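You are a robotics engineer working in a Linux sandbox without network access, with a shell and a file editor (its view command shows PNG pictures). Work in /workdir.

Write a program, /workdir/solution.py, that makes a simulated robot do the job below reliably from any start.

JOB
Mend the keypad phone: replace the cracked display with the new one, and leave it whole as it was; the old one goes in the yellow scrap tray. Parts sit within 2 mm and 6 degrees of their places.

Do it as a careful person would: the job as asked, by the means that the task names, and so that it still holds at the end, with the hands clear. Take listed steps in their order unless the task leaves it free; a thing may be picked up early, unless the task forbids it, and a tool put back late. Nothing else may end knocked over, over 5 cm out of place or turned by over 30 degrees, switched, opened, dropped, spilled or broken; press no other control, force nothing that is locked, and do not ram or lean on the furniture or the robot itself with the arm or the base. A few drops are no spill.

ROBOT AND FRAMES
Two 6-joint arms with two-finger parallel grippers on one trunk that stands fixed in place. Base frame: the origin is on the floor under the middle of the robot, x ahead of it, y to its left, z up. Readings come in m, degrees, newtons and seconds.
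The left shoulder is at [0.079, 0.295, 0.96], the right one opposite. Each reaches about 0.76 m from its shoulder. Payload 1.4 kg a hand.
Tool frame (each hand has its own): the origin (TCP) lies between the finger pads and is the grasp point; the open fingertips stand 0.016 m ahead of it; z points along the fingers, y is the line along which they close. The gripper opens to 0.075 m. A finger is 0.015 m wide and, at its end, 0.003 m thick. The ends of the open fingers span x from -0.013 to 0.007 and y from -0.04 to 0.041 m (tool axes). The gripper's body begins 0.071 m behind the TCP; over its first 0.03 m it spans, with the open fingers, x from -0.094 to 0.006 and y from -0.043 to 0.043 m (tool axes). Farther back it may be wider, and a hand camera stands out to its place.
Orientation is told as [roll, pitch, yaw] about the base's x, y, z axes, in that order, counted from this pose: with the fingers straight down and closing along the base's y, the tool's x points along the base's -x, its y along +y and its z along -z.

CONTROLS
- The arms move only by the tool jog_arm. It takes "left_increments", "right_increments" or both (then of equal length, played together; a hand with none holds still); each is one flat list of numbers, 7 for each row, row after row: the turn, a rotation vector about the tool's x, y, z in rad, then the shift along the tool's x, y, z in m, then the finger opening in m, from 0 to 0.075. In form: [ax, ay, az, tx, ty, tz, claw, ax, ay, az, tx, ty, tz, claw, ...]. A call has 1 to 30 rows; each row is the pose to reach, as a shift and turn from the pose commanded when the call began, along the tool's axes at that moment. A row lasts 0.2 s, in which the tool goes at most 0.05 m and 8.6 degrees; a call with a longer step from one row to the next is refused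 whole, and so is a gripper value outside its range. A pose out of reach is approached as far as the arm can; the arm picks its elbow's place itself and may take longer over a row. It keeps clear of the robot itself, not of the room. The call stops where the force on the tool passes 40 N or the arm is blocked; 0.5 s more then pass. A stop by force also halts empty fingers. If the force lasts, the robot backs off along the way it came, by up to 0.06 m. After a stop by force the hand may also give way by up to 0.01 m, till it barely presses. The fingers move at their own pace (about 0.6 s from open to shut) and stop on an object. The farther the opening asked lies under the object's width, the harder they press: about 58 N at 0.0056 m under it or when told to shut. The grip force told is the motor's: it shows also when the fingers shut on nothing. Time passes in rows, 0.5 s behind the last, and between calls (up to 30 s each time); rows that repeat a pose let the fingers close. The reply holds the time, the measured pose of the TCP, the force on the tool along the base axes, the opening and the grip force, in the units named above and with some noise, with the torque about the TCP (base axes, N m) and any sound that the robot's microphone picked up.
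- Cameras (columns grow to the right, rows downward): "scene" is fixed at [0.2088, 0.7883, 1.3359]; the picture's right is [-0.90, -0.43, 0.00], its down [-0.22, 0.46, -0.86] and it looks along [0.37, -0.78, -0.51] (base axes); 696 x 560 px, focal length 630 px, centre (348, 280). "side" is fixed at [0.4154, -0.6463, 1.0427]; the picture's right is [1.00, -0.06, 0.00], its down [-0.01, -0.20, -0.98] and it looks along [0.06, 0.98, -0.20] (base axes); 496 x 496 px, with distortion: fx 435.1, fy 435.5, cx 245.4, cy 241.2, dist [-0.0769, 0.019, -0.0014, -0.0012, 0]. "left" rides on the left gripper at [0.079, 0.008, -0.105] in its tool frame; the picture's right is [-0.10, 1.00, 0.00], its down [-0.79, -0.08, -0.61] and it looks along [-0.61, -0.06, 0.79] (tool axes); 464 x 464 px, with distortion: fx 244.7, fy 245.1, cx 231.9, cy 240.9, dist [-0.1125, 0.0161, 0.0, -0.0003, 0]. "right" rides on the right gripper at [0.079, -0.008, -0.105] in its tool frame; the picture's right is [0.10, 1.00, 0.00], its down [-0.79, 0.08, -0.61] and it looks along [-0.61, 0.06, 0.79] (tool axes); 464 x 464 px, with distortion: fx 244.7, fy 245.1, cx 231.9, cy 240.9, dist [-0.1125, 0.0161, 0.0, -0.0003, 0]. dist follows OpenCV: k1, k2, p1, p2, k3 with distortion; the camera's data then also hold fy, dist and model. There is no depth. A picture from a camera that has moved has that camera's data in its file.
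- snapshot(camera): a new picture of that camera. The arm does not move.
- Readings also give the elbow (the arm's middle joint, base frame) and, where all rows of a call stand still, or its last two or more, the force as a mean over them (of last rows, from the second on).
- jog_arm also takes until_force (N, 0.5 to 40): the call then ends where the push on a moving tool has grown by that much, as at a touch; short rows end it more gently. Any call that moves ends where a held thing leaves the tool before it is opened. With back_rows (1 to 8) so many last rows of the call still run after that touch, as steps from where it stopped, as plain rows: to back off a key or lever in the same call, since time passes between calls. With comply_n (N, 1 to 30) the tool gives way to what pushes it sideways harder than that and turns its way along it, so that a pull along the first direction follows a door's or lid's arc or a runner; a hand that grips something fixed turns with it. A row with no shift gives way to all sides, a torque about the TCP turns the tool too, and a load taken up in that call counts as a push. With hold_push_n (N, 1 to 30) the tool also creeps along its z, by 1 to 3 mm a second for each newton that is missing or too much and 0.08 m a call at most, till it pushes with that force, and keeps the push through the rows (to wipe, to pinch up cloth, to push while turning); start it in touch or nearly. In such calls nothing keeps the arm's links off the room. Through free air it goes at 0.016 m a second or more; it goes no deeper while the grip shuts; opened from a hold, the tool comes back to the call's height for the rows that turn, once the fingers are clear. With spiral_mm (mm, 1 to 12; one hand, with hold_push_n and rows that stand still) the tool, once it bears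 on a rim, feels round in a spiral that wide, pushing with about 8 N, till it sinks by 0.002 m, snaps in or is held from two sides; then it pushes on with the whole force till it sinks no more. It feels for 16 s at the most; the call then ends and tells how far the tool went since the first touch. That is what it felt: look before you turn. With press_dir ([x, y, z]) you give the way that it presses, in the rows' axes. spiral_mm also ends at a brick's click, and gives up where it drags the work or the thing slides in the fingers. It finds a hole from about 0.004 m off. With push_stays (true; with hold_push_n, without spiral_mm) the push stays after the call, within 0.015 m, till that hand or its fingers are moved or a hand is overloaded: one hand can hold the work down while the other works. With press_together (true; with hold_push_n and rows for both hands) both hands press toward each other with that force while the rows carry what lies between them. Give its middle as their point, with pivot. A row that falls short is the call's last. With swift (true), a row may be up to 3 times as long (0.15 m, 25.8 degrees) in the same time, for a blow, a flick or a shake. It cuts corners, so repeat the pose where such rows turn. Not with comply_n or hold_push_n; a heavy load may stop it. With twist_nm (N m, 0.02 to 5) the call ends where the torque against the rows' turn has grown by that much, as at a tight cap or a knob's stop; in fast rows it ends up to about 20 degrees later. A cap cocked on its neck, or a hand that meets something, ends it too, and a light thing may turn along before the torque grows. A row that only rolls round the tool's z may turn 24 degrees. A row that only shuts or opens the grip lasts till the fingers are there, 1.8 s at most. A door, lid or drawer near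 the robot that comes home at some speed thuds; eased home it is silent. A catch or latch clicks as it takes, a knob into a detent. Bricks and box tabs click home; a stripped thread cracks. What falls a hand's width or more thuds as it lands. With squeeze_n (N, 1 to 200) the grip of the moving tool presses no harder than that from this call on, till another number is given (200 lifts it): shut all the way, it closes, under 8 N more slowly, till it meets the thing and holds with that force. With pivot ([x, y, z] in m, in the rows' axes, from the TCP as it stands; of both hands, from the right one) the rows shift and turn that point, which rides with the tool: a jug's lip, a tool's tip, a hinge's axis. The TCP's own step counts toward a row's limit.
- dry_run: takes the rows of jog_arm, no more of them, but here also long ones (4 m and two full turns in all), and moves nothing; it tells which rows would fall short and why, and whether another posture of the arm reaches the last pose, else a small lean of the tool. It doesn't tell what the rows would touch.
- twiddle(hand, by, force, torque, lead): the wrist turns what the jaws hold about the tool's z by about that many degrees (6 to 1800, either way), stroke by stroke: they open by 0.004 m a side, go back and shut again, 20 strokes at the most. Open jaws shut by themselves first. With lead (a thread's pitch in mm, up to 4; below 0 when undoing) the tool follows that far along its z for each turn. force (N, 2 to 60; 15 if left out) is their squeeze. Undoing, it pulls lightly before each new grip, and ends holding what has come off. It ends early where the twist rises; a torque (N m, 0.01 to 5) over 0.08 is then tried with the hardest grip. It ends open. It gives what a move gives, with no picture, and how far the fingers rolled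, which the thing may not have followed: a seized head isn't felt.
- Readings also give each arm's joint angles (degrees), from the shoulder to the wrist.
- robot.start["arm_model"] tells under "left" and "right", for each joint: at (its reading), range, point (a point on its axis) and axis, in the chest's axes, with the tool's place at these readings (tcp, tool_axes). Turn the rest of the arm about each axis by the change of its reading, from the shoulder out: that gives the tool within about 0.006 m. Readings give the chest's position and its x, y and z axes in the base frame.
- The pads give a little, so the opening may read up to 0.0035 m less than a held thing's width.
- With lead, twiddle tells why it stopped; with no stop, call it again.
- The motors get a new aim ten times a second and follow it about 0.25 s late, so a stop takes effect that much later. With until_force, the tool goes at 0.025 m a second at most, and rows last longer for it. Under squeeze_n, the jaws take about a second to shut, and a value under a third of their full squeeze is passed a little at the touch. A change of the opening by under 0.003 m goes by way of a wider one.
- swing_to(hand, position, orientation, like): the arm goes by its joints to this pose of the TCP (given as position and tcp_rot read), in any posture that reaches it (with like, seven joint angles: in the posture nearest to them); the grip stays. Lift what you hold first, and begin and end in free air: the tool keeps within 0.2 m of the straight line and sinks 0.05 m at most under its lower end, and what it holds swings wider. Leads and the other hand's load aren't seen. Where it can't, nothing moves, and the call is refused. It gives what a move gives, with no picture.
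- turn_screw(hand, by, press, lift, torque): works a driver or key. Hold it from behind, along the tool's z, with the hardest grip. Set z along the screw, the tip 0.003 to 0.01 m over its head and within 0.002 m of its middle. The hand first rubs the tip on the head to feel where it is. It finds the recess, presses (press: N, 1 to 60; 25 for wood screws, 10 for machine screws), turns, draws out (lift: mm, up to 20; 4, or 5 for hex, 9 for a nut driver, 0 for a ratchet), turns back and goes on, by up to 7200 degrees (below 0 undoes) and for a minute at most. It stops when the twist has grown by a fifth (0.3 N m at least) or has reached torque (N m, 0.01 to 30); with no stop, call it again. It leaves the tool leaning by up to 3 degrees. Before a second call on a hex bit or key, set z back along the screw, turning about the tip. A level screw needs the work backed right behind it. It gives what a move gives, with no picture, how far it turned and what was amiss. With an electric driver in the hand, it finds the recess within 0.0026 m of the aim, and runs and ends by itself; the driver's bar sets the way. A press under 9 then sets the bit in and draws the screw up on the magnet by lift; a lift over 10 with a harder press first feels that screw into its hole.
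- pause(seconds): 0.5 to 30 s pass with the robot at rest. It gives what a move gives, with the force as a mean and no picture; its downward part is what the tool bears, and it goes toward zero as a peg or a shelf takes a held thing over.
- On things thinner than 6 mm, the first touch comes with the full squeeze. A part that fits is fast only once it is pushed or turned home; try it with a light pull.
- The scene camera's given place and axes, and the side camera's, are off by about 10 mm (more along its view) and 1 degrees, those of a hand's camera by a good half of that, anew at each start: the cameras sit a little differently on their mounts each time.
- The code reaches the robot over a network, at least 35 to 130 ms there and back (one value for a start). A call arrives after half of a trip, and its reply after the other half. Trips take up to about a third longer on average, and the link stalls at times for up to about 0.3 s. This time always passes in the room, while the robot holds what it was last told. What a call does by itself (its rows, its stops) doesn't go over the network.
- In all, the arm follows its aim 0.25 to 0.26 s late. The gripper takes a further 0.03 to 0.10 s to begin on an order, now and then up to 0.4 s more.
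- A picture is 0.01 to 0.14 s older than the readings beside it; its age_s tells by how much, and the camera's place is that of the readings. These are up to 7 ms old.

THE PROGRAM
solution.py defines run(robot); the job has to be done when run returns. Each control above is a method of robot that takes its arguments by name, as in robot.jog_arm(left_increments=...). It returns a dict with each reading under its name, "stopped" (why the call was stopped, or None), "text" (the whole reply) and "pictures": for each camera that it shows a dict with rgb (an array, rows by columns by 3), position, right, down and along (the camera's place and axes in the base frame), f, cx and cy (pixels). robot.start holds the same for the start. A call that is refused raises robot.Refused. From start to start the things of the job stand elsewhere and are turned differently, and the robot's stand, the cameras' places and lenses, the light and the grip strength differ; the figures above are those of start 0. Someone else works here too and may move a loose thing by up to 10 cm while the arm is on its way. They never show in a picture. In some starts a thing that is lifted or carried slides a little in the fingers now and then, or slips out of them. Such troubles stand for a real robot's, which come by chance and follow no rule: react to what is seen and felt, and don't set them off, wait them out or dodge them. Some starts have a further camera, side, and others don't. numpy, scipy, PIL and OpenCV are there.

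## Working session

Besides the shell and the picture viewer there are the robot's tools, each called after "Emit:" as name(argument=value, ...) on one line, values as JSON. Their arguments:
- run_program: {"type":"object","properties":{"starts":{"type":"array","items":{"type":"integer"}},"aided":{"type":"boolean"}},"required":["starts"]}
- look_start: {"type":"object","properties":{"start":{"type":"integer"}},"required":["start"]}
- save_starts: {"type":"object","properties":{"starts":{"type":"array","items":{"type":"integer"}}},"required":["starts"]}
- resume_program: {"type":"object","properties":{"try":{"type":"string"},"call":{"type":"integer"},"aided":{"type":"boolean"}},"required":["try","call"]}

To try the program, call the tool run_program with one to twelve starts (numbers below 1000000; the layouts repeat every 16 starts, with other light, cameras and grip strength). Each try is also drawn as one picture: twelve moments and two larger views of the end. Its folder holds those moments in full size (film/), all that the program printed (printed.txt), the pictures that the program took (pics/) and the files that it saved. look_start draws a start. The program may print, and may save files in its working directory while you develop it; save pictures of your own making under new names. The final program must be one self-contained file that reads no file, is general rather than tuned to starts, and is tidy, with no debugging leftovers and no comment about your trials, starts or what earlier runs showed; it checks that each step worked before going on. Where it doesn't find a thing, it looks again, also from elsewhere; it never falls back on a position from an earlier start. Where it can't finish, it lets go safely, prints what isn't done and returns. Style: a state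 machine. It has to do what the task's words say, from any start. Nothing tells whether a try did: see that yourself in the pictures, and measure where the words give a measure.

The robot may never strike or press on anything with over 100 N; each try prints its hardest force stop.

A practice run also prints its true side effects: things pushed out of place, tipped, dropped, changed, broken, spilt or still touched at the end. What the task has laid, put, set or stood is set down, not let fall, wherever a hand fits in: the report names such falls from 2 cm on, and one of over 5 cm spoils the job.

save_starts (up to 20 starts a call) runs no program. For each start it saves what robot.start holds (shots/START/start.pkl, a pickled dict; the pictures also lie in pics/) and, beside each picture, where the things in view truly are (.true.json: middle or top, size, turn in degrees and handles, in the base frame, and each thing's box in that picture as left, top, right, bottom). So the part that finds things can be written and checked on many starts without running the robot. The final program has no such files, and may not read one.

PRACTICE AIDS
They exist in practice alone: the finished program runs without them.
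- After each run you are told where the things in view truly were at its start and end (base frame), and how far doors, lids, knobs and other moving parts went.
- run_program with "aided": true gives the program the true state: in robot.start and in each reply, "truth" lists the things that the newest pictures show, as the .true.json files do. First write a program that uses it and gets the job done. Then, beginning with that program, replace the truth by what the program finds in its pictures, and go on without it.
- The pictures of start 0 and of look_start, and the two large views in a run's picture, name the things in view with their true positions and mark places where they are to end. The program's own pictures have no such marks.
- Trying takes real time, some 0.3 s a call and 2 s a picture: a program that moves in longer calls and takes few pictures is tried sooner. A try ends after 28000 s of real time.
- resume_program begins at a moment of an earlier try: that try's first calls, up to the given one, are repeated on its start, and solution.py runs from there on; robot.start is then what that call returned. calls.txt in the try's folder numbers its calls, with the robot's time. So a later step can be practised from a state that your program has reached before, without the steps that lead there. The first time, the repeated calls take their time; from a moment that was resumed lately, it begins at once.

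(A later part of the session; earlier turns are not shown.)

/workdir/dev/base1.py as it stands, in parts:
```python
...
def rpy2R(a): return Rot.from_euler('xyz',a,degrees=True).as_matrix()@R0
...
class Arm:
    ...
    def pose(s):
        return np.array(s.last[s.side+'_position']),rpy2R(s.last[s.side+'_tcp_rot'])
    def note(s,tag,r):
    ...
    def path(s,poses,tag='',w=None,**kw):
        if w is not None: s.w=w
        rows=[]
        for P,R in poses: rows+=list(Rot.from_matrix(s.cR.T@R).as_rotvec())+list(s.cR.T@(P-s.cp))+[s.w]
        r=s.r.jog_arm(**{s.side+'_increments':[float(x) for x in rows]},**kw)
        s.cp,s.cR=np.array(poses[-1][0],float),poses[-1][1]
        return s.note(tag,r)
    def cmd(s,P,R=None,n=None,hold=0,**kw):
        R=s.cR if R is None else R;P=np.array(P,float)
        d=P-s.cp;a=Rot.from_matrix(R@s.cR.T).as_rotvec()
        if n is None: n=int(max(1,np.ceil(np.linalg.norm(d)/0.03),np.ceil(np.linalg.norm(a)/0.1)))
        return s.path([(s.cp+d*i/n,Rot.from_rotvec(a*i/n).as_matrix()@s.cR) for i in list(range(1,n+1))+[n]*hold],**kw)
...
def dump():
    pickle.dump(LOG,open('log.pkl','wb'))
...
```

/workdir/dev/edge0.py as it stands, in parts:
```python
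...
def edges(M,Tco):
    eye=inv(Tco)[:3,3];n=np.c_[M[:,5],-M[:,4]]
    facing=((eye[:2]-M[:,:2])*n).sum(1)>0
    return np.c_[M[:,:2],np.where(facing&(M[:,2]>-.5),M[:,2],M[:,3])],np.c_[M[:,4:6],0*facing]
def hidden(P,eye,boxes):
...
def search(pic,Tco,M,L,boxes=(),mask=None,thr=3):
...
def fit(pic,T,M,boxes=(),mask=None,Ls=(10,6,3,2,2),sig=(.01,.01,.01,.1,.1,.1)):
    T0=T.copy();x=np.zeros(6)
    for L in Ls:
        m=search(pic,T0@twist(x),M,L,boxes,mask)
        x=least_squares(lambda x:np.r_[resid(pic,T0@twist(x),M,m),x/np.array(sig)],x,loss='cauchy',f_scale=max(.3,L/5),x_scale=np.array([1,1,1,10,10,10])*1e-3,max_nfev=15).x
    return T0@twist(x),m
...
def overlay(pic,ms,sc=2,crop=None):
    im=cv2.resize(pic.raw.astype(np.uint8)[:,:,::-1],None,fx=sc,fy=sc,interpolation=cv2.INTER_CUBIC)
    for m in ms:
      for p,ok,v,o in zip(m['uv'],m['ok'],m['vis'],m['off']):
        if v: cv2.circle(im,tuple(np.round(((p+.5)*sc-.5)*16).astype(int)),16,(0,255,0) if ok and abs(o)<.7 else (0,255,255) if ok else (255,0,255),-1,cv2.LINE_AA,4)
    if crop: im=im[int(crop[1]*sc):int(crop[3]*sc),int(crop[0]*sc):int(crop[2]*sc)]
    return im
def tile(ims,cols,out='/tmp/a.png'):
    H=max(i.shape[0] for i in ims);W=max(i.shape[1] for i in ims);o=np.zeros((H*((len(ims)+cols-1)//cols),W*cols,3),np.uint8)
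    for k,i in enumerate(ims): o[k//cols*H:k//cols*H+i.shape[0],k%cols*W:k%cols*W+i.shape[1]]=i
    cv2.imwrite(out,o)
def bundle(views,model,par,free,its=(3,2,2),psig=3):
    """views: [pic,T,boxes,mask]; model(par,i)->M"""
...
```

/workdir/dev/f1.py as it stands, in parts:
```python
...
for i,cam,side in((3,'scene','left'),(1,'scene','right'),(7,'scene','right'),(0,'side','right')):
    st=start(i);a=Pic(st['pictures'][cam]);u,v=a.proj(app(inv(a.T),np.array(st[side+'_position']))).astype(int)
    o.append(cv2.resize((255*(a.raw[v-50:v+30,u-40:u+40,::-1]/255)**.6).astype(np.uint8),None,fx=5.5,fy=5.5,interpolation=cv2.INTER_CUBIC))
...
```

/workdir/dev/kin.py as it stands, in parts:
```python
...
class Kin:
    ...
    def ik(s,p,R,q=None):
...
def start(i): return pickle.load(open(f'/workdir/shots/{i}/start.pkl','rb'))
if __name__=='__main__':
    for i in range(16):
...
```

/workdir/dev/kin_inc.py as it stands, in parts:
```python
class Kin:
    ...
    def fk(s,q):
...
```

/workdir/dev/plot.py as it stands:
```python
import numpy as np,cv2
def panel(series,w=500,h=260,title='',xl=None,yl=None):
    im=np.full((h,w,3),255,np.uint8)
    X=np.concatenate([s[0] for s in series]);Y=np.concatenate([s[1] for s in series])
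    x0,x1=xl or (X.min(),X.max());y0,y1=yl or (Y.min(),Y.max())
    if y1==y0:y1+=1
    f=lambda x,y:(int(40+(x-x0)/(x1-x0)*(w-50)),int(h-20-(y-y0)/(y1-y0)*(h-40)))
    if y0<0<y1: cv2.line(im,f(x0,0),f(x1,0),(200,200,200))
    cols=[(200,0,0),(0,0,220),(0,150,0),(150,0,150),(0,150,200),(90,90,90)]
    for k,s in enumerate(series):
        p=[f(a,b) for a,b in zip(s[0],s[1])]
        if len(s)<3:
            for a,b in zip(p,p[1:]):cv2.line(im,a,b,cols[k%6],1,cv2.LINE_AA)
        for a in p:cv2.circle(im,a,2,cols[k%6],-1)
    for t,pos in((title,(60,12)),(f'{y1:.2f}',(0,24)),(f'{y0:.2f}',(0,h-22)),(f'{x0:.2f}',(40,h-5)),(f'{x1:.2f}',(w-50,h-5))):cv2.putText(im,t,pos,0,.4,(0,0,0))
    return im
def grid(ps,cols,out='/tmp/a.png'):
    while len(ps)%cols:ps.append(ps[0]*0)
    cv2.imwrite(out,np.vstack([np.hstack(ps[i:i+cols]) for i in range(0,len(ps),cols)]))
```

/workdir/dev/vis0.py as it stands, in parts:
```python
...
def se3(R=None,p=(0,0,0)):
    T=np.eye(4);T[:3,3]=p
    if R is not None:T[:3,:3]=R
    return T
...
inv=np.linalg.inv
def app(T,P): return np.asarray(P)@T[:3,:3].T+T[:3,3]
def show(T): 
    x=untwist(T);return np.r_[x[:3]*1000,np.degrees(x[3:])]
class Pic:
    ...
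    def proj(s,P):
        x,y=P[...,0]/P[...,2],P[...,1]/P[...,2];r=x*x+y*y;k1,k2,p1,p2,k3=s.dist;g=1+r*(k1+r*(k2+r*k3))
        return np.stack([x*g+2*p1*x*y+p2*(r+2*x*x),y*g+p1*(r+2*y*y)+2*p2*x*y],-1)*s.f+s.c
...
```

View /tmp/a.png

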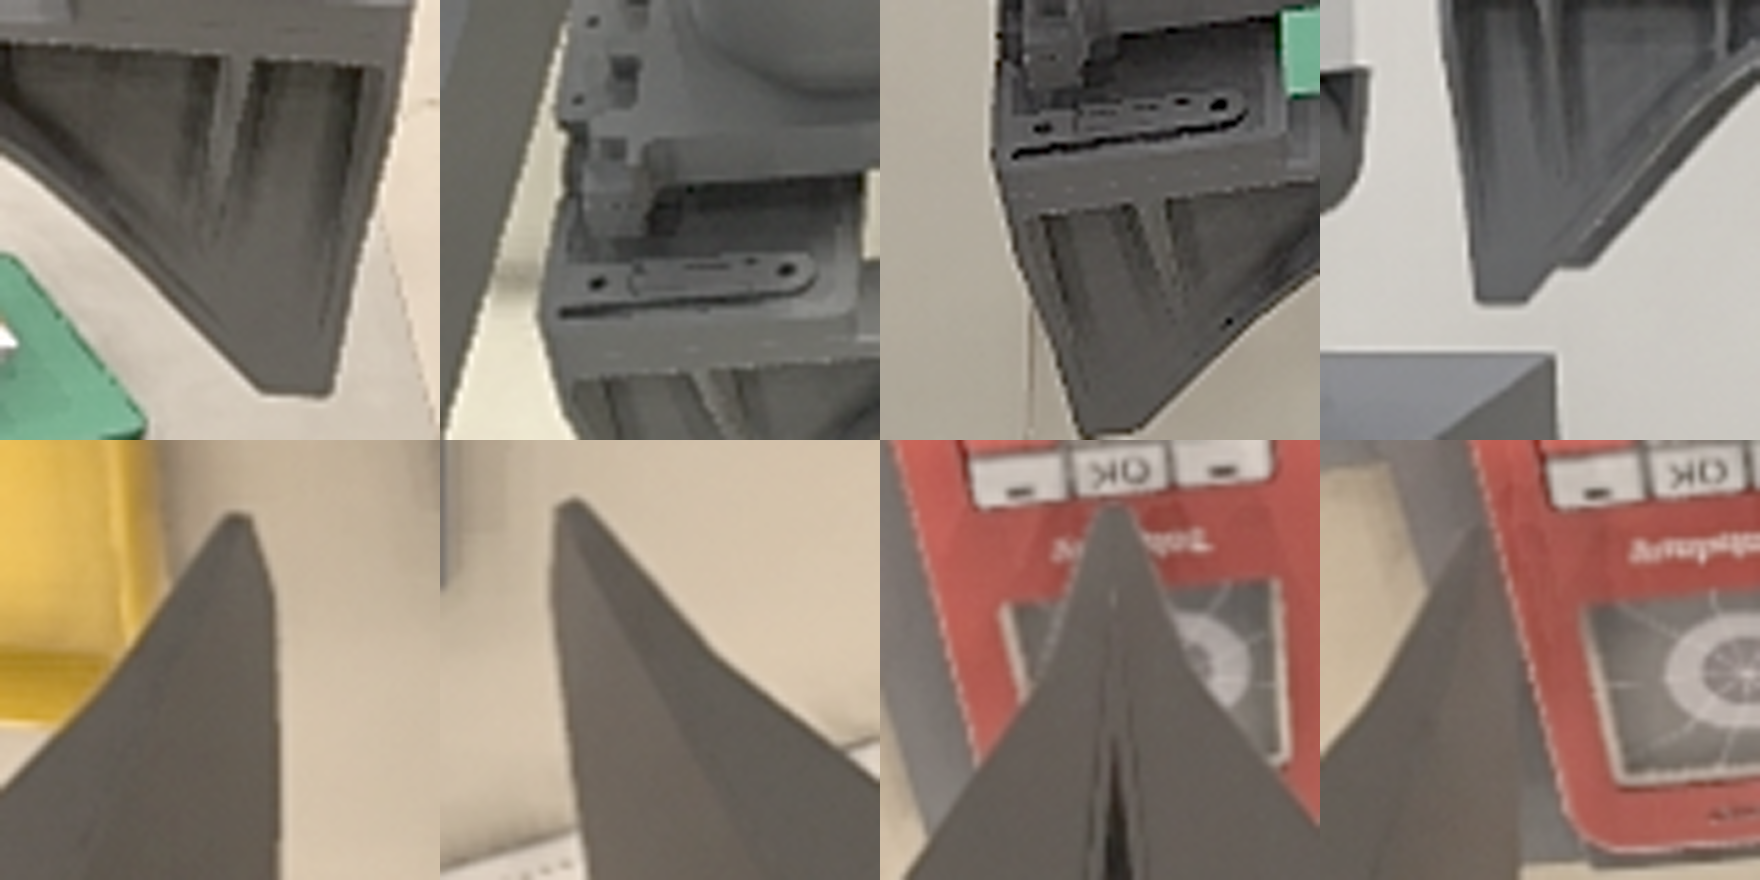

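```bash
cd /workdir; python3 - <<'EOF'
s=open('dev/edge0.py').read()
s=s.replace("np.c_[M[:,4:6],0*facing]","np.c_[M[:,4:6],M[:,9] if M.shape[1]>9 else 0*facing]")
open('dev/edge0.py','w').write(s)
EOF
cat > dev/f2.py <<'EOF'
import sys;sys.path.insert(0,'dev')
from edge0 import *
from kin import *
from base1 import rpy2R
fp=dict(xa=5.5,za=16,t=2,xb=-6,xc=-45,zc=-22,xd=6,yd=9,zd=-8,xe=6,ye=25,ze=-38)
def fmodel(p,w):
    globals().update(p);rows=[]
    line=np.array([(xe,ye,ze),(xd,yd,zd),(xa,t,za),(xa,0,za),(xb,0,za),(xc,0,zc)],float)
    for sg in(1,-1):
        L=(line+[0,w*500,0])*[1,sg,1]
        for a,b,n in zip(L,L[1:],(12,12,2,6,14)):
            d=(b-a)/np.linalg.norm(b-a)*sg
            for s in (np.linspace(.12,.88,n) if n>2 else(.45,.55)):
                P=(a+(b-a)*s)/1000;rows.append(np.r_[P,P[2],d[:2],DARK,d[2]])
    return np.array(rows)
def tool(st,side): return se3(rpy2R(st[side+'_tcp_rot']),st[side+'_position'])
def fcoarse(a,T,M):
    best=(-1,None);m=search(a,T,M,2);n=m['n'];P,_=edges(M,T)
    im=gaussian_filter(a.rgb.mean(2),1.2);gy,gx=np.gradient(im);g=np.arange(-.014,.0141,.001)
    D=np.stack(np.meshgrid(g,g,g[::2]),-1).reshape(-1,3)
    uv=np.round(a.proj(app(T,P)[None]+D[:,None])).astype(int).clip(0,463);u,v=uv[...,0],uv[...,1]
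    s=np.clip(-gx[v,u]*n[:,0]-gy[v,u]*n[:,1],-5,15).mean(1);k=s.argmax()
    return se3(None,D[k])@T,s[k]
if __name__=='__main__':
  views=[];W=[];T0s=[]
  for i in range(16):
    st=start(i)
    for side in('left','right'):
        a=Pic(st['pictures'][side]);T0=inv(a.T)@tool(st,side);w=st[side+'_width'];w=.075;M=fmodel(fp,w)
        T,s=fcoarse(a,T0,M);T,m=fit(a,T,M,Ls=(8,4),sig=(.01,.01,.01,.003,.003,.003));views.append([a,T,(),None]);W.append(w);T0s.append(T0)
  for L in range(2):
    fp,ms=bundle(views,lambda p,i:fmodel(p,W[i]),fp,[k for k in fp if k not in('xa','za','zc','xd','xe','ze')],its=(6,4,3) if L==0 else (2,2))
  E=np.array([show(inv(T0)@v[1]) for v,T0 in zip(views,T0s)]);print(E[:8],E[::2].mean(0),E[1::2].mean(0),E.std(0))
  pickle.dump((fp,[(v[0],v[1]) for v in views],T0s),open('/tmp/f2.pkl','wb'))
  tile([overlay(v[0],[m],2,(60,180,430,370)) for v,m in list(zip(views,ms))[2:6]],2)
EOF
python3 dev/f2.py
```

```text
mad [0.09, 0.11, 0.09, 0.09, 0.1, 0.09, 0.06, 0.08, 0.1, 0.1, 0.09, 0.12, 0.11, 0.1, 0.11, 0.06, 0.11, 0.09, 0.09, 0.09, 0.1, 0.08, 0.09, 0.12, 0.09, 0.12, 0.08, 0.07, 0.08, 0.07, 0.09, 0.12]
t=2.82(0.04), xb=-7.68(0.12), xc=-38.18(0.49), yd=5.98(0.14), zd=-14.14(0.39), ye=14.05(0.47)
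mad [0.09, 0.13, 0.09, 0.09, 0.11, 0.08, 0.08, 0.09, 0.09, 0.09, 0.1, 0.12, 0.11, 0.09, 0.09, 0.08, 0.11, 0.09, 0.09, 0.1, 0.08, 0.07, 0.08, 0.11, 0.08, 0.12, 0.08, 0.07, 0.07, 0.08, 0.08, 0.13]
t=2.84(0.04), xb=-7.96(0.13), xc=-38.95(0.50), yd=5.71(0.15), zd=-14.79(0.40), ye=13.20(0.48)
[[  1.49  -1.41   5.97   0.84  -4.42   0.28]
 [ -8.62   1.84  -3.82  -0.53  -5.68  -0.19]
 [  5.13   1.01  -4.63   0.79  -4.61   0.18]
 [ 14.73  -4.82  -7.35   0.2   -4.18  -0.29]
 [  3.58   5.97 -10.88  -0.12  -4.53   0.27]
 [  1.75   1.58   0.69  -0.35  -4.47  -0.36]
 [  3.57   6.94  -0.33   0.05  -4.93  -0.17]
 [  4.56   0.44   0.13  -0.79  -4.61  -0.02]] [ 1.54  1.78 -1.52  0.42 -4.98  0.19] [ 2.56  0.36 -1.87 -0.39 -4.74 -0.34] [6.1  4.04 5.68 0.56 0.45 0.43]
```

View /tmp/a.png

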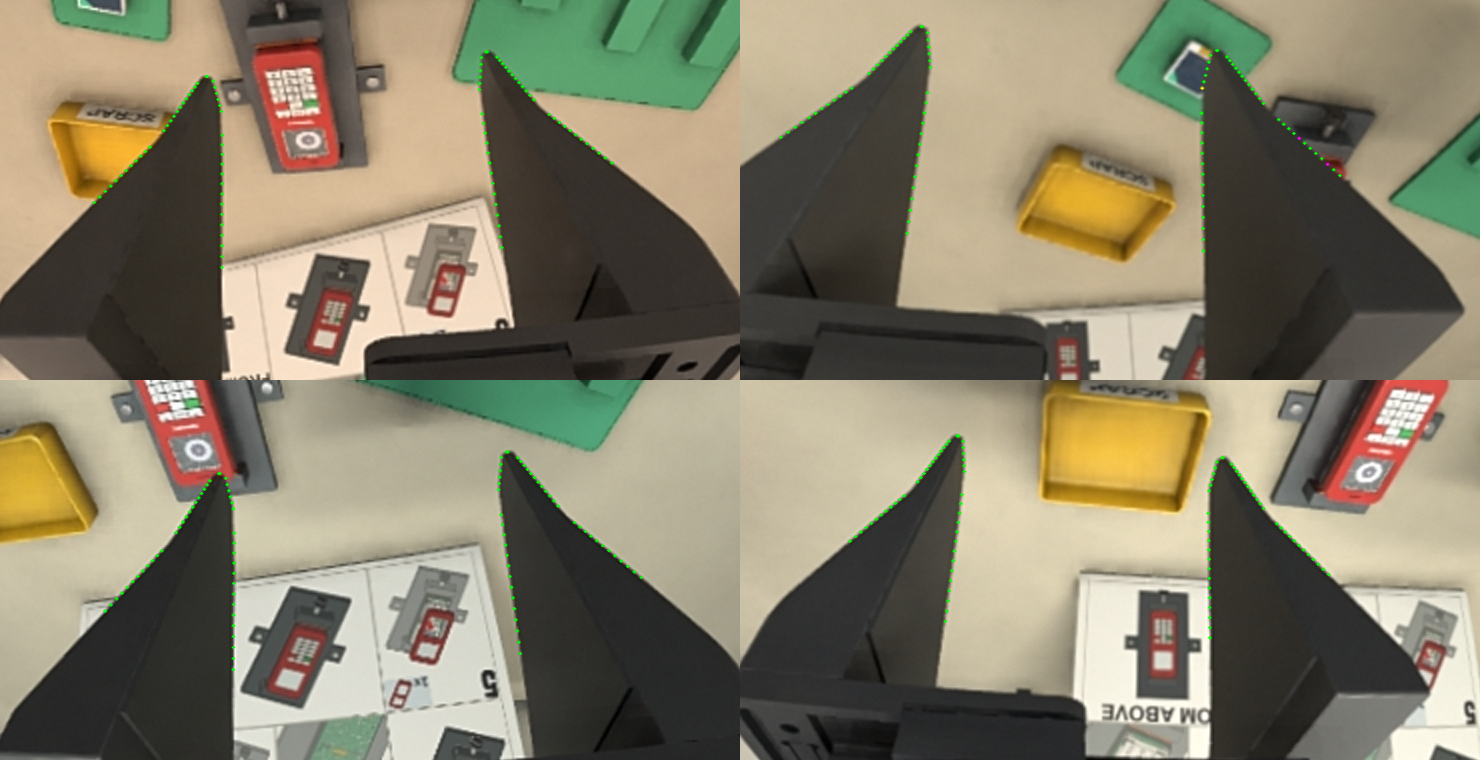

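```bash
cd /workdir; cat > dev/id4.py <<'EOF'
import sys;sys.path.insert(0,'dev')
from kin import *;from base1 import rpy2R
np.set_printoptions(precision=2,suppress=True,linewidth=160,sign=' ',floatmode='fixed')
run='runs/008_start1'
st=start(1);K=Kin(st,'left');L=pickle.load(open(run+'/log.pkl','rb'));Q=[];E=[];F=[]
for tag,r,cp,cR in L[1:]:
    qj=np.array(r['left_joint angles'])[K.idx];R=rpy2R(r['left_tcp_rot'])
    q,e=K.ik(np.array(r['left_position']),R,qj);Q.append(q);E.append(np.r_[1000*(np.array(r['left_position'])-cp),np.degrees(Rot.from_matrix(R@cR.T).as_rotvec())]);F.append(r['left_wrist_force'])
for i in list(range(4,22))+list(range(60,70)): print(i,Q[i]-Q[i-1],E[i],F[i])
EOF
python3 dev/id4.py
```

```text
4 [ 0.00  0.11 -0.17  0.15 -0.02  0.01] [ 0.45  0.45  3.24 -0.61 -0.35 -0.09] [-2.4, 0.7, -0.1]
5 [ 0.17  0.04  0.00 -0.04  0.01  0.07] [ 0.49 -0.23  3.31 -0.73 -0.44 -0.21] [-3.2, 0.9, -1.4]
6 [ 0.01 -0.01  0.06  0.04 -0.02  0.01] [ 0.22  0.40  3.47 -0.86 -0.42 -0.22] [-2.6, 2.3, 0.2]
7 [ 0.28  0.42 -0.47  0.40  0.62  0.48] [ 0.36  0.33  2.74 -0.39 -0.31  0.06] [-3.1, 0.5, 0.6]
8 [ 0.08  0.09 -0.02  0.02 -0.03 -0.02] [ 0.30  0.35  2.50 -0.51 -0.30 -0.06] [-2.1, 0.9, -0.5]
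9 [ 0.10  0.15 -0.24  0.32  0.15  0.01] [ 0.04  0.78  2.77 -0.44 -0.18 -0.14] [0.3, 0.5, 0.0]
10 [ 0.04  0.03 -0.00 -0.02  0.01  0.04] [ 0.28  1.10  2.93 -0.57 -0.27 -0.15] [-2.6, 1.0, -0.3]
11 [ 0.07  0.27 -0.28  0.22  0.05 -0.02] [ 0.42  1.32  2.50 -0.59 -0.15 -0.25] [-5.0, 1.2, -1.0]
12 [ 0.06  0.01 -0.13  0.13  0.01  0.06] [ 0.67  1.44  3.36 -0.72 -0.24 -0.27] [0.7, 0.2, 0.3]
13 [ 0.31  0.42 -0.46  0.43  0.71  0.53] [ 0.61  1.37  2.62 -0.15 -0.12  0.02] [-3.8, 2.2, 0.5]
14 [ 0.19 -0.06  0.04  0.13  0.00  0.19] [-0.14  0.59  3.28 -0.28 -0.10  0.01] [-0.6, 0.2, 0.1]
15 [ 0.07  0.04  0.06 -0.10  0.02  0.17] [ 0.01  0.61  3.04 -0.41 -0.19  0.09] [-0.5, 0.4, -0.3]
16 [ 0.05  0.04  0.14 -0.17  0.01  0.05] [ 0.15  0.82  2.50 -0.53 -0.27  0.08] [0.7, 0.8, 1.2]
17 [ 0.09  0.18 -0.35  0.36 -0.05 -0.00] [ 0.11  0.64  3.07 -0.66 -0.15 -0.03] [-1.0, 0.2, 0.3]
18 [ 0.06  0.05  0.01 -0.06 -0.00 -0.04] [ 0.36  0.76  3.03 -0.79 -0.23 -0.15] [-2.0, 1.4, -0.6]
19 [ 0.30  0.27 -0.48  0.56  0.55  0.12] [ 0.01  0.68  3.48 -0.33 -0.11 -0.27] [-3.4, 1.6, 0.7]
20 [ 0.09  0.02 -0.04  0.02  0.01  0.09] [ 0.16  0.59  3.84 -0.46 -0.19 -0.29] [-2.1, -0.1, 0.1]
21 [ 0.12 -0.06  0.27 -0.29  0.04  0.12] [ 0.22  0.31  3.50 -0.59 -0.37 -0.30] [-1.7, 0.5, 0.4]
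60 [ 0.01  0.01 -0.01  0.01  0.00  0.01] [ 0.47  1.14  3.26 -0.82 -0.24 -0.09] [-2.6, 0.8, 0.0]
61 [ 0.39  0.38 -0.42  0.40  0.65  0.10] [ 0.21  0.67  2.62 -0.25 -0.12 -0.29] [-4.0, 2.5, -0.4]
62 [ 0.01 -0.05  0.07 -0.02  0.00  0.01] [ 0.26  1.29  3.08 -0.38 -0.20 -0.31] [1.5, 0.1, 1.9]
63 [ 0.04  0.00  0.04 -0.04  0.01  0.04] [ 0.41  1.61  3.24 -0.51 -0.28 -0.32] [0.5, -0.1, 1.3]
64 [ 0.19  0.17 -0.22  0.29  0.10  0.39] [-0.05  0.92  3.30 -0.54 -0.17 -0.12] [-6.8, 2.1, -0.8]
65 [ 0.07  0.05 -0.12  0.05 -0.07  0.16] [ 0.31  0.64  3.77 -0.76 -0.25 -0.05] [-0.1, -0.2, 1.2]
66 [ 0.14  0.21 -0.35  0.39  0.56  0.05] [ 0.46  1.86  4.13 -0.30 -0.23 -0.07] [-5.8, 1.4, -0.6]
67 [ 0.24  0.06 -0.08  0.03  0.02  0.14] [ 0.41  0.58  4.38 -0.43 -0.31 -0.19] [-0.8, 0.4, 0.0]
68 [ 0.04  0.03 -0.00 -0.02  0.00  0.04] [ 0.66  0.89  4.54 -0.56 -0.39 -0.20] [-2.9, 1.3, 0.7]
69 [ 0.16 -0.04  0.21 -0.15  0.02  0.16] [ 0.32  0.31  4.30 -0.68 -0.47 -0.22] [0.9, -0.7, 0.4]
```

```bash
cd /workdir; cat dev/base1.py dev/kin_inc.py > solution.py; cat >> solution.py <<'EOF'
PLAY=np.array([.22,.75,.25,.15,.35,.35])
def run(robot):
    A=Arm(robot,'left');K=Kin(robot.start,'left');rng=np.random.default_rng(0)
    R=rpy2R([0,-5,0]);P0=np.array([0.48,0.2,0.86]);A.cmd(P0+[0,0,.03],R)
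    def qs():
        qj=np.array(A.last['left_joint angles'])[K.idx]
        return K.ik(*A.pose(),qj)[0],K.ik(A.cp,A.cR,qj)[0]
    def step(P,mode,tag):
        p,Rm=A.pose();n=int(np.clip(np.linalg.norm(P-p)/.002,2,6))
        if mode=='A':
            A.cmd(A.cp+P-p,R@Rm.T@A.cR,n=n,tag=tag)
        else:
            q,c=qs();g=K.ik(P,R,q)[0];d=g-q
            if mode=='B':
                off=np.where(np.abs(d)>.06,PLAY*np.sign(d),np.clip(c-q,-PLAY,PLAY)*.7)
            if mode=='C':
                off=np.where(np.abs(d)>.06,np.sign(d)*np.maximum((c-q)*np.sign(d),PLAY*.7),c-q)
            if mode=='D':
                # stuck joints stay centred, j0,j2,j3 do the positioning
                J=K.fk(q)[2];w=np.abs(d)>np.array([0,.4,0,0,.4,.4]);fr=[0,2,3]
                d=np.where(w,d,0);e=P-p-J[:3]@np.radians(d);d[fr]+=np.degrees(np.linalg.solve(J[:3][:,fr],e));g=q+d
                off=np.where(np.abs(d)>.04,PLAY*np.sign(d),np.clip(c-q,-PLAY,PLAY)*np.array([.7,0,.7,.7,0,0]))
            A.path([K.fk(q+d*(i+1)/n+off)[:2] for i in range(n)],tag=tag)
        return 1000*(A.pose()[0]-P)
    out={}
    for t in range(8):
        P=P0+rng.uniform(-.01,.01,3);S=P+rng.uniform(-.01,.01,3)+[0,0,.03]
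        for mode in 'ABCD':
            A.cmd(S,R)
            out.setdefault(mode,[]).append([step(P+[0,0,h],mode,mode) for h in(.010,.005,.002,0,0,0)])
    np.set_printoptions(precision=1,suppress=True,linewidth=200)
    for m,e in out.items(): e=np.array(e);print(m,'rms',np.sqrt((e**2).mean(0)).tolist().__class__ and ' '.join(str(x) for x in np.sqrt((e**2).mean(0))),'max',np.abs(e[:,2:]).max((0,1)))
    dump()
EOF
```

```text
(no output)
```

Emit:
run_program(starts=[1], aided=true)

```text
start 1: the program ran to its end; ended at 248 s after 225 calls; force stops 0; side effects: none; picture: runs/010_start1/film.png
truly, at the start (base frame, m): rubber keypad middle [0.468, 0.2, 0.78], turned -90.0 degrees; new display middle [0.38, 0.077, 0.756], turned -109.0 degrees; steel display frame middle [0.49, 0.2, 0.777], turned -90.0 degrees; red front cover middle [0.49, 0.2, 0.777], turned -90.0 degrees; cracked display middle [0.516, 0.2, 0.777], turned -90.0 degrees; yellow scrap tray top [0.542, 0.03, 0.744], turned -105.0 degrees; green spares mat middle [0.38, 0.077, 0.747], turned -109.0 degrees; green ribbed mat middle [0.435, 0.454, 0.749], turned -104.0 degrees; yellow scrap tray middle [0.542, 0.03, 0.754], turned -105.0 degrees
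truly, at the end (base frame, m): rubber keypad middle [0.468, 0.2, 0.78], turned -90.0 degrees; new display middle [0.38, 0.077, 0.756], turned -109.0 degrees; steel display frame middle [0.49, 0.2, 0.777], turned -90.0 degrees; red front cover middle [0.49, 0.2, 0.777], turned -90.0 degrees; cracked display middle [0.516, 0.2, 0.777], turned -90.0 degrees; yellow scrap tray top [0.542, 0.03, 0.744], turned -105.0 degrees; green spares mat middle [0.38, 0.077, 0.747], turned -109.0 degrees; yellow scrap tray middle [0.542, 0.03, 0.754], turned -105.0 degrees; green ribbed mat middle [0.435, 0.454, 0.749], turned -104.0 degrees; keypad phone leaflet middle [0.793, 0.18, 0.873], turned -73.0 degrees
A rms [1.9 1.9 8.6] [1.2 1.  1.8] [1.  0.6 1.7] [0.9 0.4 1.6] [0.9 0.5 1.5] [0.6 0.7 1.7] max [2.1 1.2 3. ]
B rms [1.6 0.7 1.3] [1.  0.9 0.8] [1.2 0.6 1.5] [1.2 0.9 1.6] [0.9 1.  1.3] [1.  0.9 1.1] max [2.4 1.8 3.4]
C rms [1.4 0.8 1.8] [1.5 0.9 1.8] [1.1 0.4 1.7] [0.6 0.3 1. ] [1.4 0.6 1.9] [1.6 0.6 1.8] max [3.8 1.6 4.3]
D rms [1.6 0.5 1.5] [1.7 0.8 1.8] [1.1 0.6 0.9] [1.3 1.  1.5] [1.6 0.6 1.3] [1.4 1.1 1.7] max [3.3 2.  3.3]
```

```bash
cd /workdir; cat > dev/id5.py <<'EOF'
import sys;sys.path.insert(0,'dev')
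from kin import *;from base1 import rpy2R
np.set_printoptions(precision=2,suppress=True,linewidth=200,sign=' ',floatmode='fixed')
run='runs/010_start1'
st=start(1);K=Kin(st,'left');L=pickle.load(open(run+'/log.pkl','rb'));Q=[];C=[];P=[];CP=[];tg=[];F=[]
for tag,r,cp,cR in L[1:]:
    qj=np.array(r['left_joint angles'])[K.idx];R=rpy2R(r['left_tcp_rot'])
    Q.append(K.ik(np.array(r['left_position']),R,qj)[0]);C.append(K.ik(cp,cR,qj)[0]);P.append(np.array(r['left_position'])*1000);CP.append(cp*1000);tg.append(tag);F.append(r['left_wrist_force'])
for i in list(range(3,7))+list(range(24,28))+list(range(31,35))+list(range(52,56))+list(range(59,63))+list(range(80,84)): print(tg[i],'dc',(C[i]-C[i-1])[1:4],'dq',(Q[i]-Q[i-1])[1:4],'c-q',(C[i]-Q[i])[1:4],'dcp',(CP[i]-CP[i-1]),'dp',P[i]-P[i-1],F[i][0])
pickle.dump((Q,C,P,CP,tg,F),open('/tmp/id5.pkl','wb'))
Q=np.array(Q);C=np.array(C)
from plot import *
ps=[]
for j in range(6): ps.append(panel([((C[1:]-Q[:-1])[:,j],(Q[1:]-Q[:-1])[:,j],0)],xl=(-2,2),yl=(-2,2),title=f'j{j}: move vs (cmd - previous q)',h=330))
grid(ps,3)
EOF
python3 dev/id5.py
```

```text
A dc [ 0.29 -0.36 -0.13] dq [ 0.50 -0.45  0.05] c-q [ 0.30  0.10 -0.21] dcp [ 1.94  0.30 -0.78] dp [ 1.10 -0.30 -1.80] -7.6
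A dc [-0.10  0.38 -0.57] dq [-0.02  0.00 -0.34] c-q [ 0.22  0.47 -0.43] dcp [ 0.84  0.60 -0.98] dp [ 1.60  0.20  0.00] -1.5
A dc [-0.08  0.37 -0.23] dq [ 0.03  0.29 -0.21] c-q [ 0.11  0.55 -0.45] dcp [-0.76  0.40 -0.98] dp [-0.60  0.40 -1.50] 1.6
A dc [-0.12  0.08 -0.02] dq [-0.06  0.66 -0.72] c-q [ 0.06 -0.03  0.26] dcp [-0.16 -0.00  0.52] dp [-0.10  0.60 -2.40] 4.3
D dc [-0.15  0.93 -1.04] dq [ 0.02  0.80 -0.82] c-q [-0.02  0.51 -0.40] dcp [-0.83 -3.24 -3.00] dp [-0.90 -1.20 -3.60] 1.8
D dc [ 0.02  0.42 -0.52] dq [-0.01  0.14 -0.12] c-q [ 0.01  0.79 -0.80] dcp [ 0.82  3.24 -2.00] dp [ 0.30  1.80 -0.50] 0.9
D dc [ 1.15 -1.17  0.67] dq [ 0.04  0.09 -0.44] c-q [ 1.12 -0.47  0.32] dcp [ 0.09 -3.45 -3.47] dp [ 0.80 -2.40 -0.80] 2.6
D dc [-1.12  1.13 -0.63] dq [ 0.04 -0.04  0.10] c-q [-0.04  0.70 -0.41] dcp [-0.08  3.45  3.47] dp [ 0.20  2.00 -0.10] 1.1
A dc [ 0.10  0.61 -0.80] dq [-0.02  0.10 -0.30] c-q [-0.93  1.02 -1.13] dcp [-0.17 -2.11 -3.43] dp [ 0.20 -2.90 -0.40] 1.4
A dc [ 0.21  0.80 -0.89] dq [-0.11  1.24 -1.43] c-q [-0.61  0.58 -0.59] dcp [-0.37  0.79 -5.03] dp [ 0.30  0.90 -4.70] 7.4
A dc [ 0.31 -0.44  0.54] dq [ 0.02  0.44 -0.24] c-q [-0.32 -0.30  0.19] dcp [-0.67 -0.11 -0.33] dp [-1.40 -0.80 -2.00] 2.6
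A dc [ 0.30 -0.89  0.78] dq [ 0.07 -0.98  1.01] c-q [-0.09 -0.20 -0.04] dcp [ 0.73  0.69  1.67] dp [ 0.50  0.00  3.80] -1.9
D dc [ 1.20 -0.14 -0.12] dq [ 0.29  0.50 -0.80] c-q [ 0.93 -0.32  0.19] dcp [-0.78  0.65 -8.11] dp [ 0.70  1.30 -4.40] -5.6
D dc [-0.93  0.83 -0.81] dq [ 0.02  0.15 -0.08] c-q [-0.02  0.36 -0.55] dcp [ 0.68 -1.25  3.10] dp [-0.80 -1.40 -0.80] -2.1
D dc [ 0.02 -0.04  0.03] dq [ 0.07 -0.18  0.14] c-q [-0.07  0.51 -0.65] dcp [ 0.74  3.24  0.00] dp [ 0.40  0.80  0.30] -1.9
D dc [ 0.07 -0.11  0.11] dq [-0.03  0.09 -0.08] c-q [ 0.03  0.30 -0.46] dcp [-0.73 -3.24 -0.00] dp [-0.30 -1.20 -0.20] -0.2
A dc [ 0.10  0.68 -0.24] dq [ 0.14  0.65 -0.47] c-q [ 0.62  0.06  0.00] dcp [-2.25  0.87 -3.51] dp [-1.30  0.20 -3.80] 0.0
A dc [ 0.02  0.37 -0.18] dq [ 0.08  0.83 -0.28] c-q [ 0.56 -0.40  0.10] dcp [-0.95  0.67 -1.71] dp [-3.00  0.10 -4.00] -5.6
A dc [-0.07 -0.45  0.10] dq [ 0.07 -0.38  0.19] c-q [ 0.43 -0.47  0.01] dcp [ 2.05  0.57  2.29] dp [ 1.20  1.00  1.10] -2.6
A dc [-0.13 -0.06 -0.10] dq [ 0.01 -0.32 -0.04] c-q [ 0.28 -0.22 -0.04] dcp [ 0.85 -0.43  1.19] dp [ 1.90  0.80  1.10] -6.0
D dc [ 1.22 -0.12 -0.04] dq [-0.05  0.74 -0.70] c-q [ 0.05  0.56 -0.49] dcp [-1.00  0.89 -8.51] dp [-0.40  0.30 -2.90] -6.9
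D dc [-0.05  0.53 -0.58] dq [ 0.04  0.34 -0.47] c-q [-0.04  0.75 -0.60] dcp [ 0.10  0.36 -2.00] dp [ 0.30 -0.20 -1.80] -0.4
D dc [ 0.04 -0.06  0.05] dq [-0.00  0.05 -0.05] c-q [ 0.00  0.64 -0.50] dcp [ 0.11  0.36 -0.00] dp [ 0.10  0.50 -0.20] 0.9
D dc [-0.00  0.00 -0.00] dq [-0.00 -0.01 -0.09] c-q [ 0.00  0.65 -0.41] dcp [-0.34 -1.33 -0.00] dp [ 0.20 -0.90  0.00] 1.9
```

View /tmp/a.png

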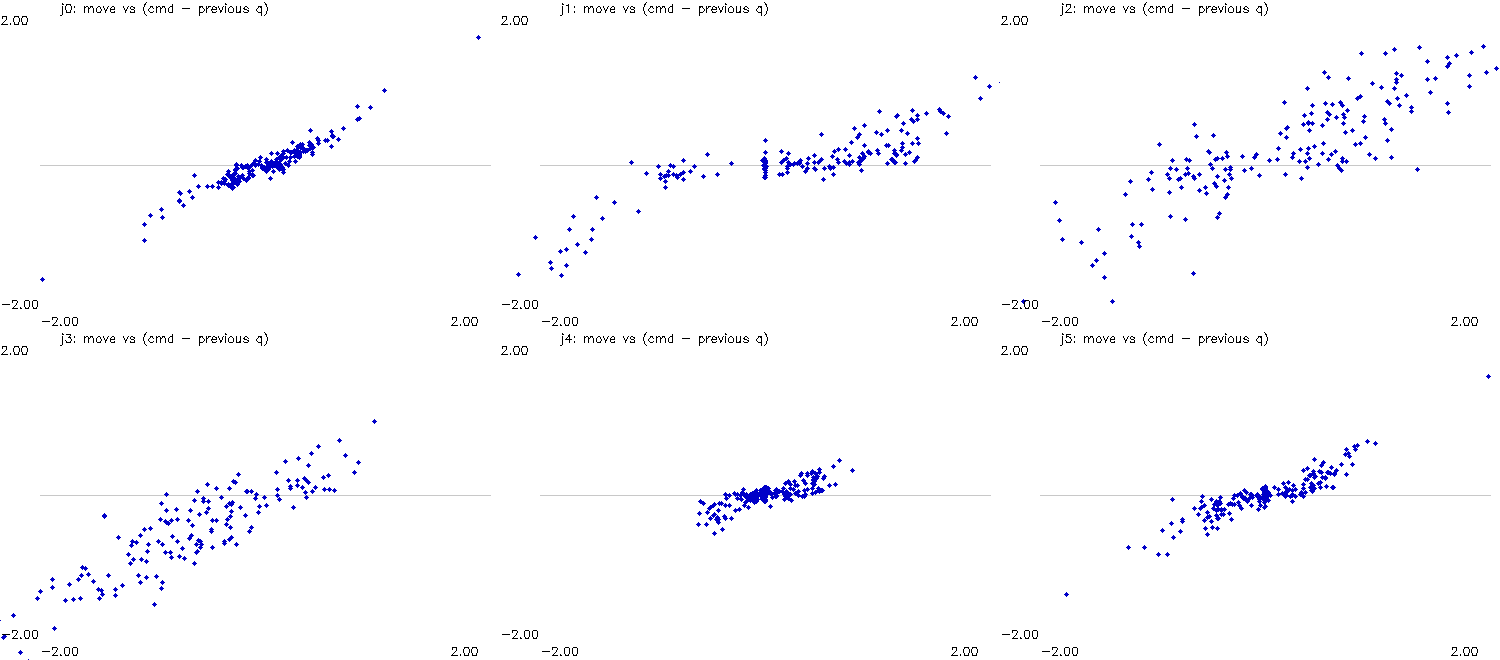

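```bash
cd /workdir; cat > dev/id6.py <<'EOF'
import sys;sys.path.insert(0,'dev')
from kin import *;from base1 import rpy2R
np.set_printoptions(precision=2,suppress=True,linewidth=200,sign=' ',floatmode='fixed')
st=start(1);K=Kin(st,'left')
for run in('runs/010_start1','runs/008_start1','runs/006_start1','runs/007_start1'):
    L=pickle.load(open(run+'/log.pkl','rb'));Q=[];C=[];T=[];W=[]
    for tag,r,cp,cR in L[1:]:
        qj=np.array(r['left_joint angles'])[K.idx];R=rpy2R(r['left_tcp_rot'])
        Q.append(K.ik(np.array(r['left_position']),R,qj)[0]);C.append(K.ik(cp,cR,qj)[0]);W.append(np.r_[r['left_wrist_force'],r['left_ft_torque']]);T.append(K.fk(Q[-1])[2].T@W[-1])
    Q,C,T,W=map(np.array,(Q,C,T,W));E=C-Q;D=np.vstack([0*Q[:1],np.diff(Q,axis=0)])
    print(run,'std W',W.std(0))
    for name,X in(('E',E[:,1:4]),('E,D',np.c_[E[:,1:4],np.clip(D[:,1:4],-.3,.3)])):
      X=np.c_[X,np.ones(len(X))]
      for k,y in(('Fx',W[:,0]),('Fz',W[:,2])):
        b=np.linalg.lstsq(X,y,rcond=None)[0];print('  ',k,name,b,'res %.2f of %.2f'%((y-X@b).std(),y.std()))
    ev,V=np.linalg.eigh(np.cov(np.diff(E[:,1:4],axis=0).T));print('   modes',np.sqrt(ev),V.T)
EOF
python3 dev/id6.py | tr '\n' ' ' | sed 's/runs/\nruns/g; s/  */ /g; s/F[xz] E/\n  &/g; s/modes/\n  modes/g'
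```

```text
runs/010_start1 std W [ 3.42 0.88 0.89 0.03 0.03 0.03] 
  Fx E [-2.48 2.59 3.21 0.83] res 2.85 of 3.42 
  Fz E [ 0.70 1.02 0.19 0.10] res 0.70 of 0.89 
  Fx E,D [-1.01 2.21 3.03 -7.48 0.22 -4.13 0.27] res 2.37 of 3.42 
  Fz E,D [ 0.91 0.88 0.11 -1.11 0.38 -0.54 -0.01] res 0.64 of 0.89 
  modes [ 0.19 0.64 0.84] [[ 0.05 0.63 0.77] [ 0.43 0.68 -0.59] [-0.90 0.37 -0.24]] 
runs/008_start1 std W [ 2.67 1.05 0.77 0.03 0.03 0.03] 
  Fx E [-3.53 0.98 5.45 -0.11] res 2.01 of 2.67 
  Fz E [ 0.64 1.39 1.27 0.04] res 0.70 of 0.77 
  Fx E,D [-2.37 0.27 1.25 -1.08 6.05 -1.08 -0.10] res 1.63 of 2.67 
  Fz E,D [ 0.83 0.96 -0.02 1.02 1.30 -1.24 0.01] res 0.65 of 0.77 
  modes [ 0.08 0.09 0.35] [[ 0.42 0.71 0.56] [ 0.83 -0.05 -0.55] [-0.36 0.70 -0.61]] 
runs/006_start1 std W [ 3.58 1.14 0.90 0.03 0.04 0.03] 
  Fx E [-3.28 2.12 3.34 -0.41] res 2.88 of 3.58 
  Fz E [ 0.42 1.33 1.12 -0.15] res 0.76 of 0.90 
  Fx E,D [ -0.59 3.82 2.64 -15.14 -1.27 3.76 -0.02] res 2.45 of 3.58 
  Fz E,D [ 0.94 1.55 0.83 -2.94 0.03 0.83 -0.08] res 0.70 of 0.90 
  modes [ 0.16 0.34 0.71] [[-0.22 0.46 0.86] [ 0.52 0.80 -0.30] [-0.83 0.38 -0.42]] 
runs/007_start1 std W [ 3.09 0.80 1.06 0.02 0.04 0.03] 
  Fx E [-2.64 5.74 5.08 -0.03] res 2.54 of 3.09 
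  Fz E [ 0.86 1.86 1.13 -0.19] res 0.79 of 1.06 
  Fx E,D [-3.49 0.61 2.06 2.10 10.34 0.47 -0.70] res 1.88 of 3.09 
  Fz E,D [ 0.58 0.31 0.21 0.74 3.80 0.81 -0.39] res 0.60 of 1.06 
  modes [ 0.14 0.38 0.99] [[ 0.05 0.52 0.85] [-0.90 0.39 -0.19] [-0.44 -0.76 0.49]] 
```

```bash
cd /workdir; cat dev/base1.py dev/kin_inc.py > solution.py; cat >> solution.py <<'EOF'
def run(robot):
    A=Arm(robot,'left');K=Kin(robot.start,'left');rng=np.random.default_rng(0)
    R=rpy2R([0,-5,0]);P0=np.array([0.48,0.2,0.88]);A.cmd(P0,R)
    def qs(): return K.ik(*A.pose(),np.array(A.last['left_joint angles'])[K.idx])[0]
    out=[]
    for j,amp in((3,.9),(2,1.1),(1,1.5)):
      for mode in('step','pulse'):
        for t in range(22):
            q=qs();u=rng.uniform(.1,1)*amp*(-1)**t*(1.3 if mode=='pulse' else 1);e=np.eye(6)[j]
            A.path([K.fk(q+e*u*s)[:2] for s in ((1,) if mode=='step' else (1,.25))])
            out.append((j,mode,u,qs()-q))
    pickle.dump(out,open('out.pkl','wb'))
EOF
cat > dev/id7.py <<'EOF'
import sys;sys.path.insert(0,'dev')
from plot import *;import pickle,glob
o=pickle.load(open(sorted(glob.glob('runs/*'))[-1]+'/out.pkl','rb'));ps=[]
for mode in('step','pulse'):
  for j in(3,2,1):
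    u=np.array([a[2] for a in o if a[:2]==(j,mode)]);d=np.array([a[3] for a in o if a[:2]==(j,mode)])
    ps.append(panel([(u,d[:,k],0) for k in(1,2,3)],title=f'j{j} {mode} (blue j1 red j2 green j3)',xl=(-2,2),yl=(-1.2,1.2),h=300))
grid(ps,3)
EOF
```

```text
(no output)
```

Emit:
run_program(starts=[1])

```text
start 1: the program ran to its end; ended at 119 s after 133 calls; force stops 0; side effects: none; picture: runs/011_start1/film.png
truly, at the start (base frame, m): rubber keypad middle [0.468, 0.2, 0.78], turned -90.0 degrees; new display middle [0.38, 0.077, 0.756], turned -109.0 degrees; steel display frame middle [0.49, 0.2, 0.777], turned -90.0 degrees; red front cover middle [0.49, 0.2, 0.777], turned -90.0 degrees; cracked display middle [0.516, 0.2, 0.777], turned -90.0 degrees; yellow scrap tray top [0.542, 0.03, 0.744], turned -105.0 degrees; green spares mat middle [0.38, 0.077, 0.747], turned -109.0 degrees; green ribbed mat middle [0.435, 0.454, 0.749], turned -104.0 degrees; yellow scrap tray middle [0.542, 0.03, 0.754], turned -105.0 degrees
truly, at the end (base frame, m): rubber keypad middle [0.468, 0.2, 0.78], turned -90.0 degrees; new display middle [0.38, 0.077, 0.756], turned -109.0 degrees; steel display frame middle [0.49, 0.2, 0.777], turned -90.0 degrees; red front cover middle [0.49, 0.2, 0.777], turned -90.0 degrees; cracked display middle [0.516, 0.2, 0.777], turned -90.0 degrees; yellow scrap tray top [0.542, 0.03, 0.744], turned -105.0 degrees; green spares mat middle [0.38, 0.077, 0.747], turned -109.0 degrees; yellow scrap tray middle [0.542, 0.03, 0.754], turned -105.0 degrees; keypad phone leaflet middle [0.793, 0.18, 0.873], turned -73.0 degrees; green ribbed mat middle [0.435, 0.454, 0.749], turned -104.0 degrees
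```

```bash
cd /workdir; python3 dev/id7.py
```

```text
(no output)
```

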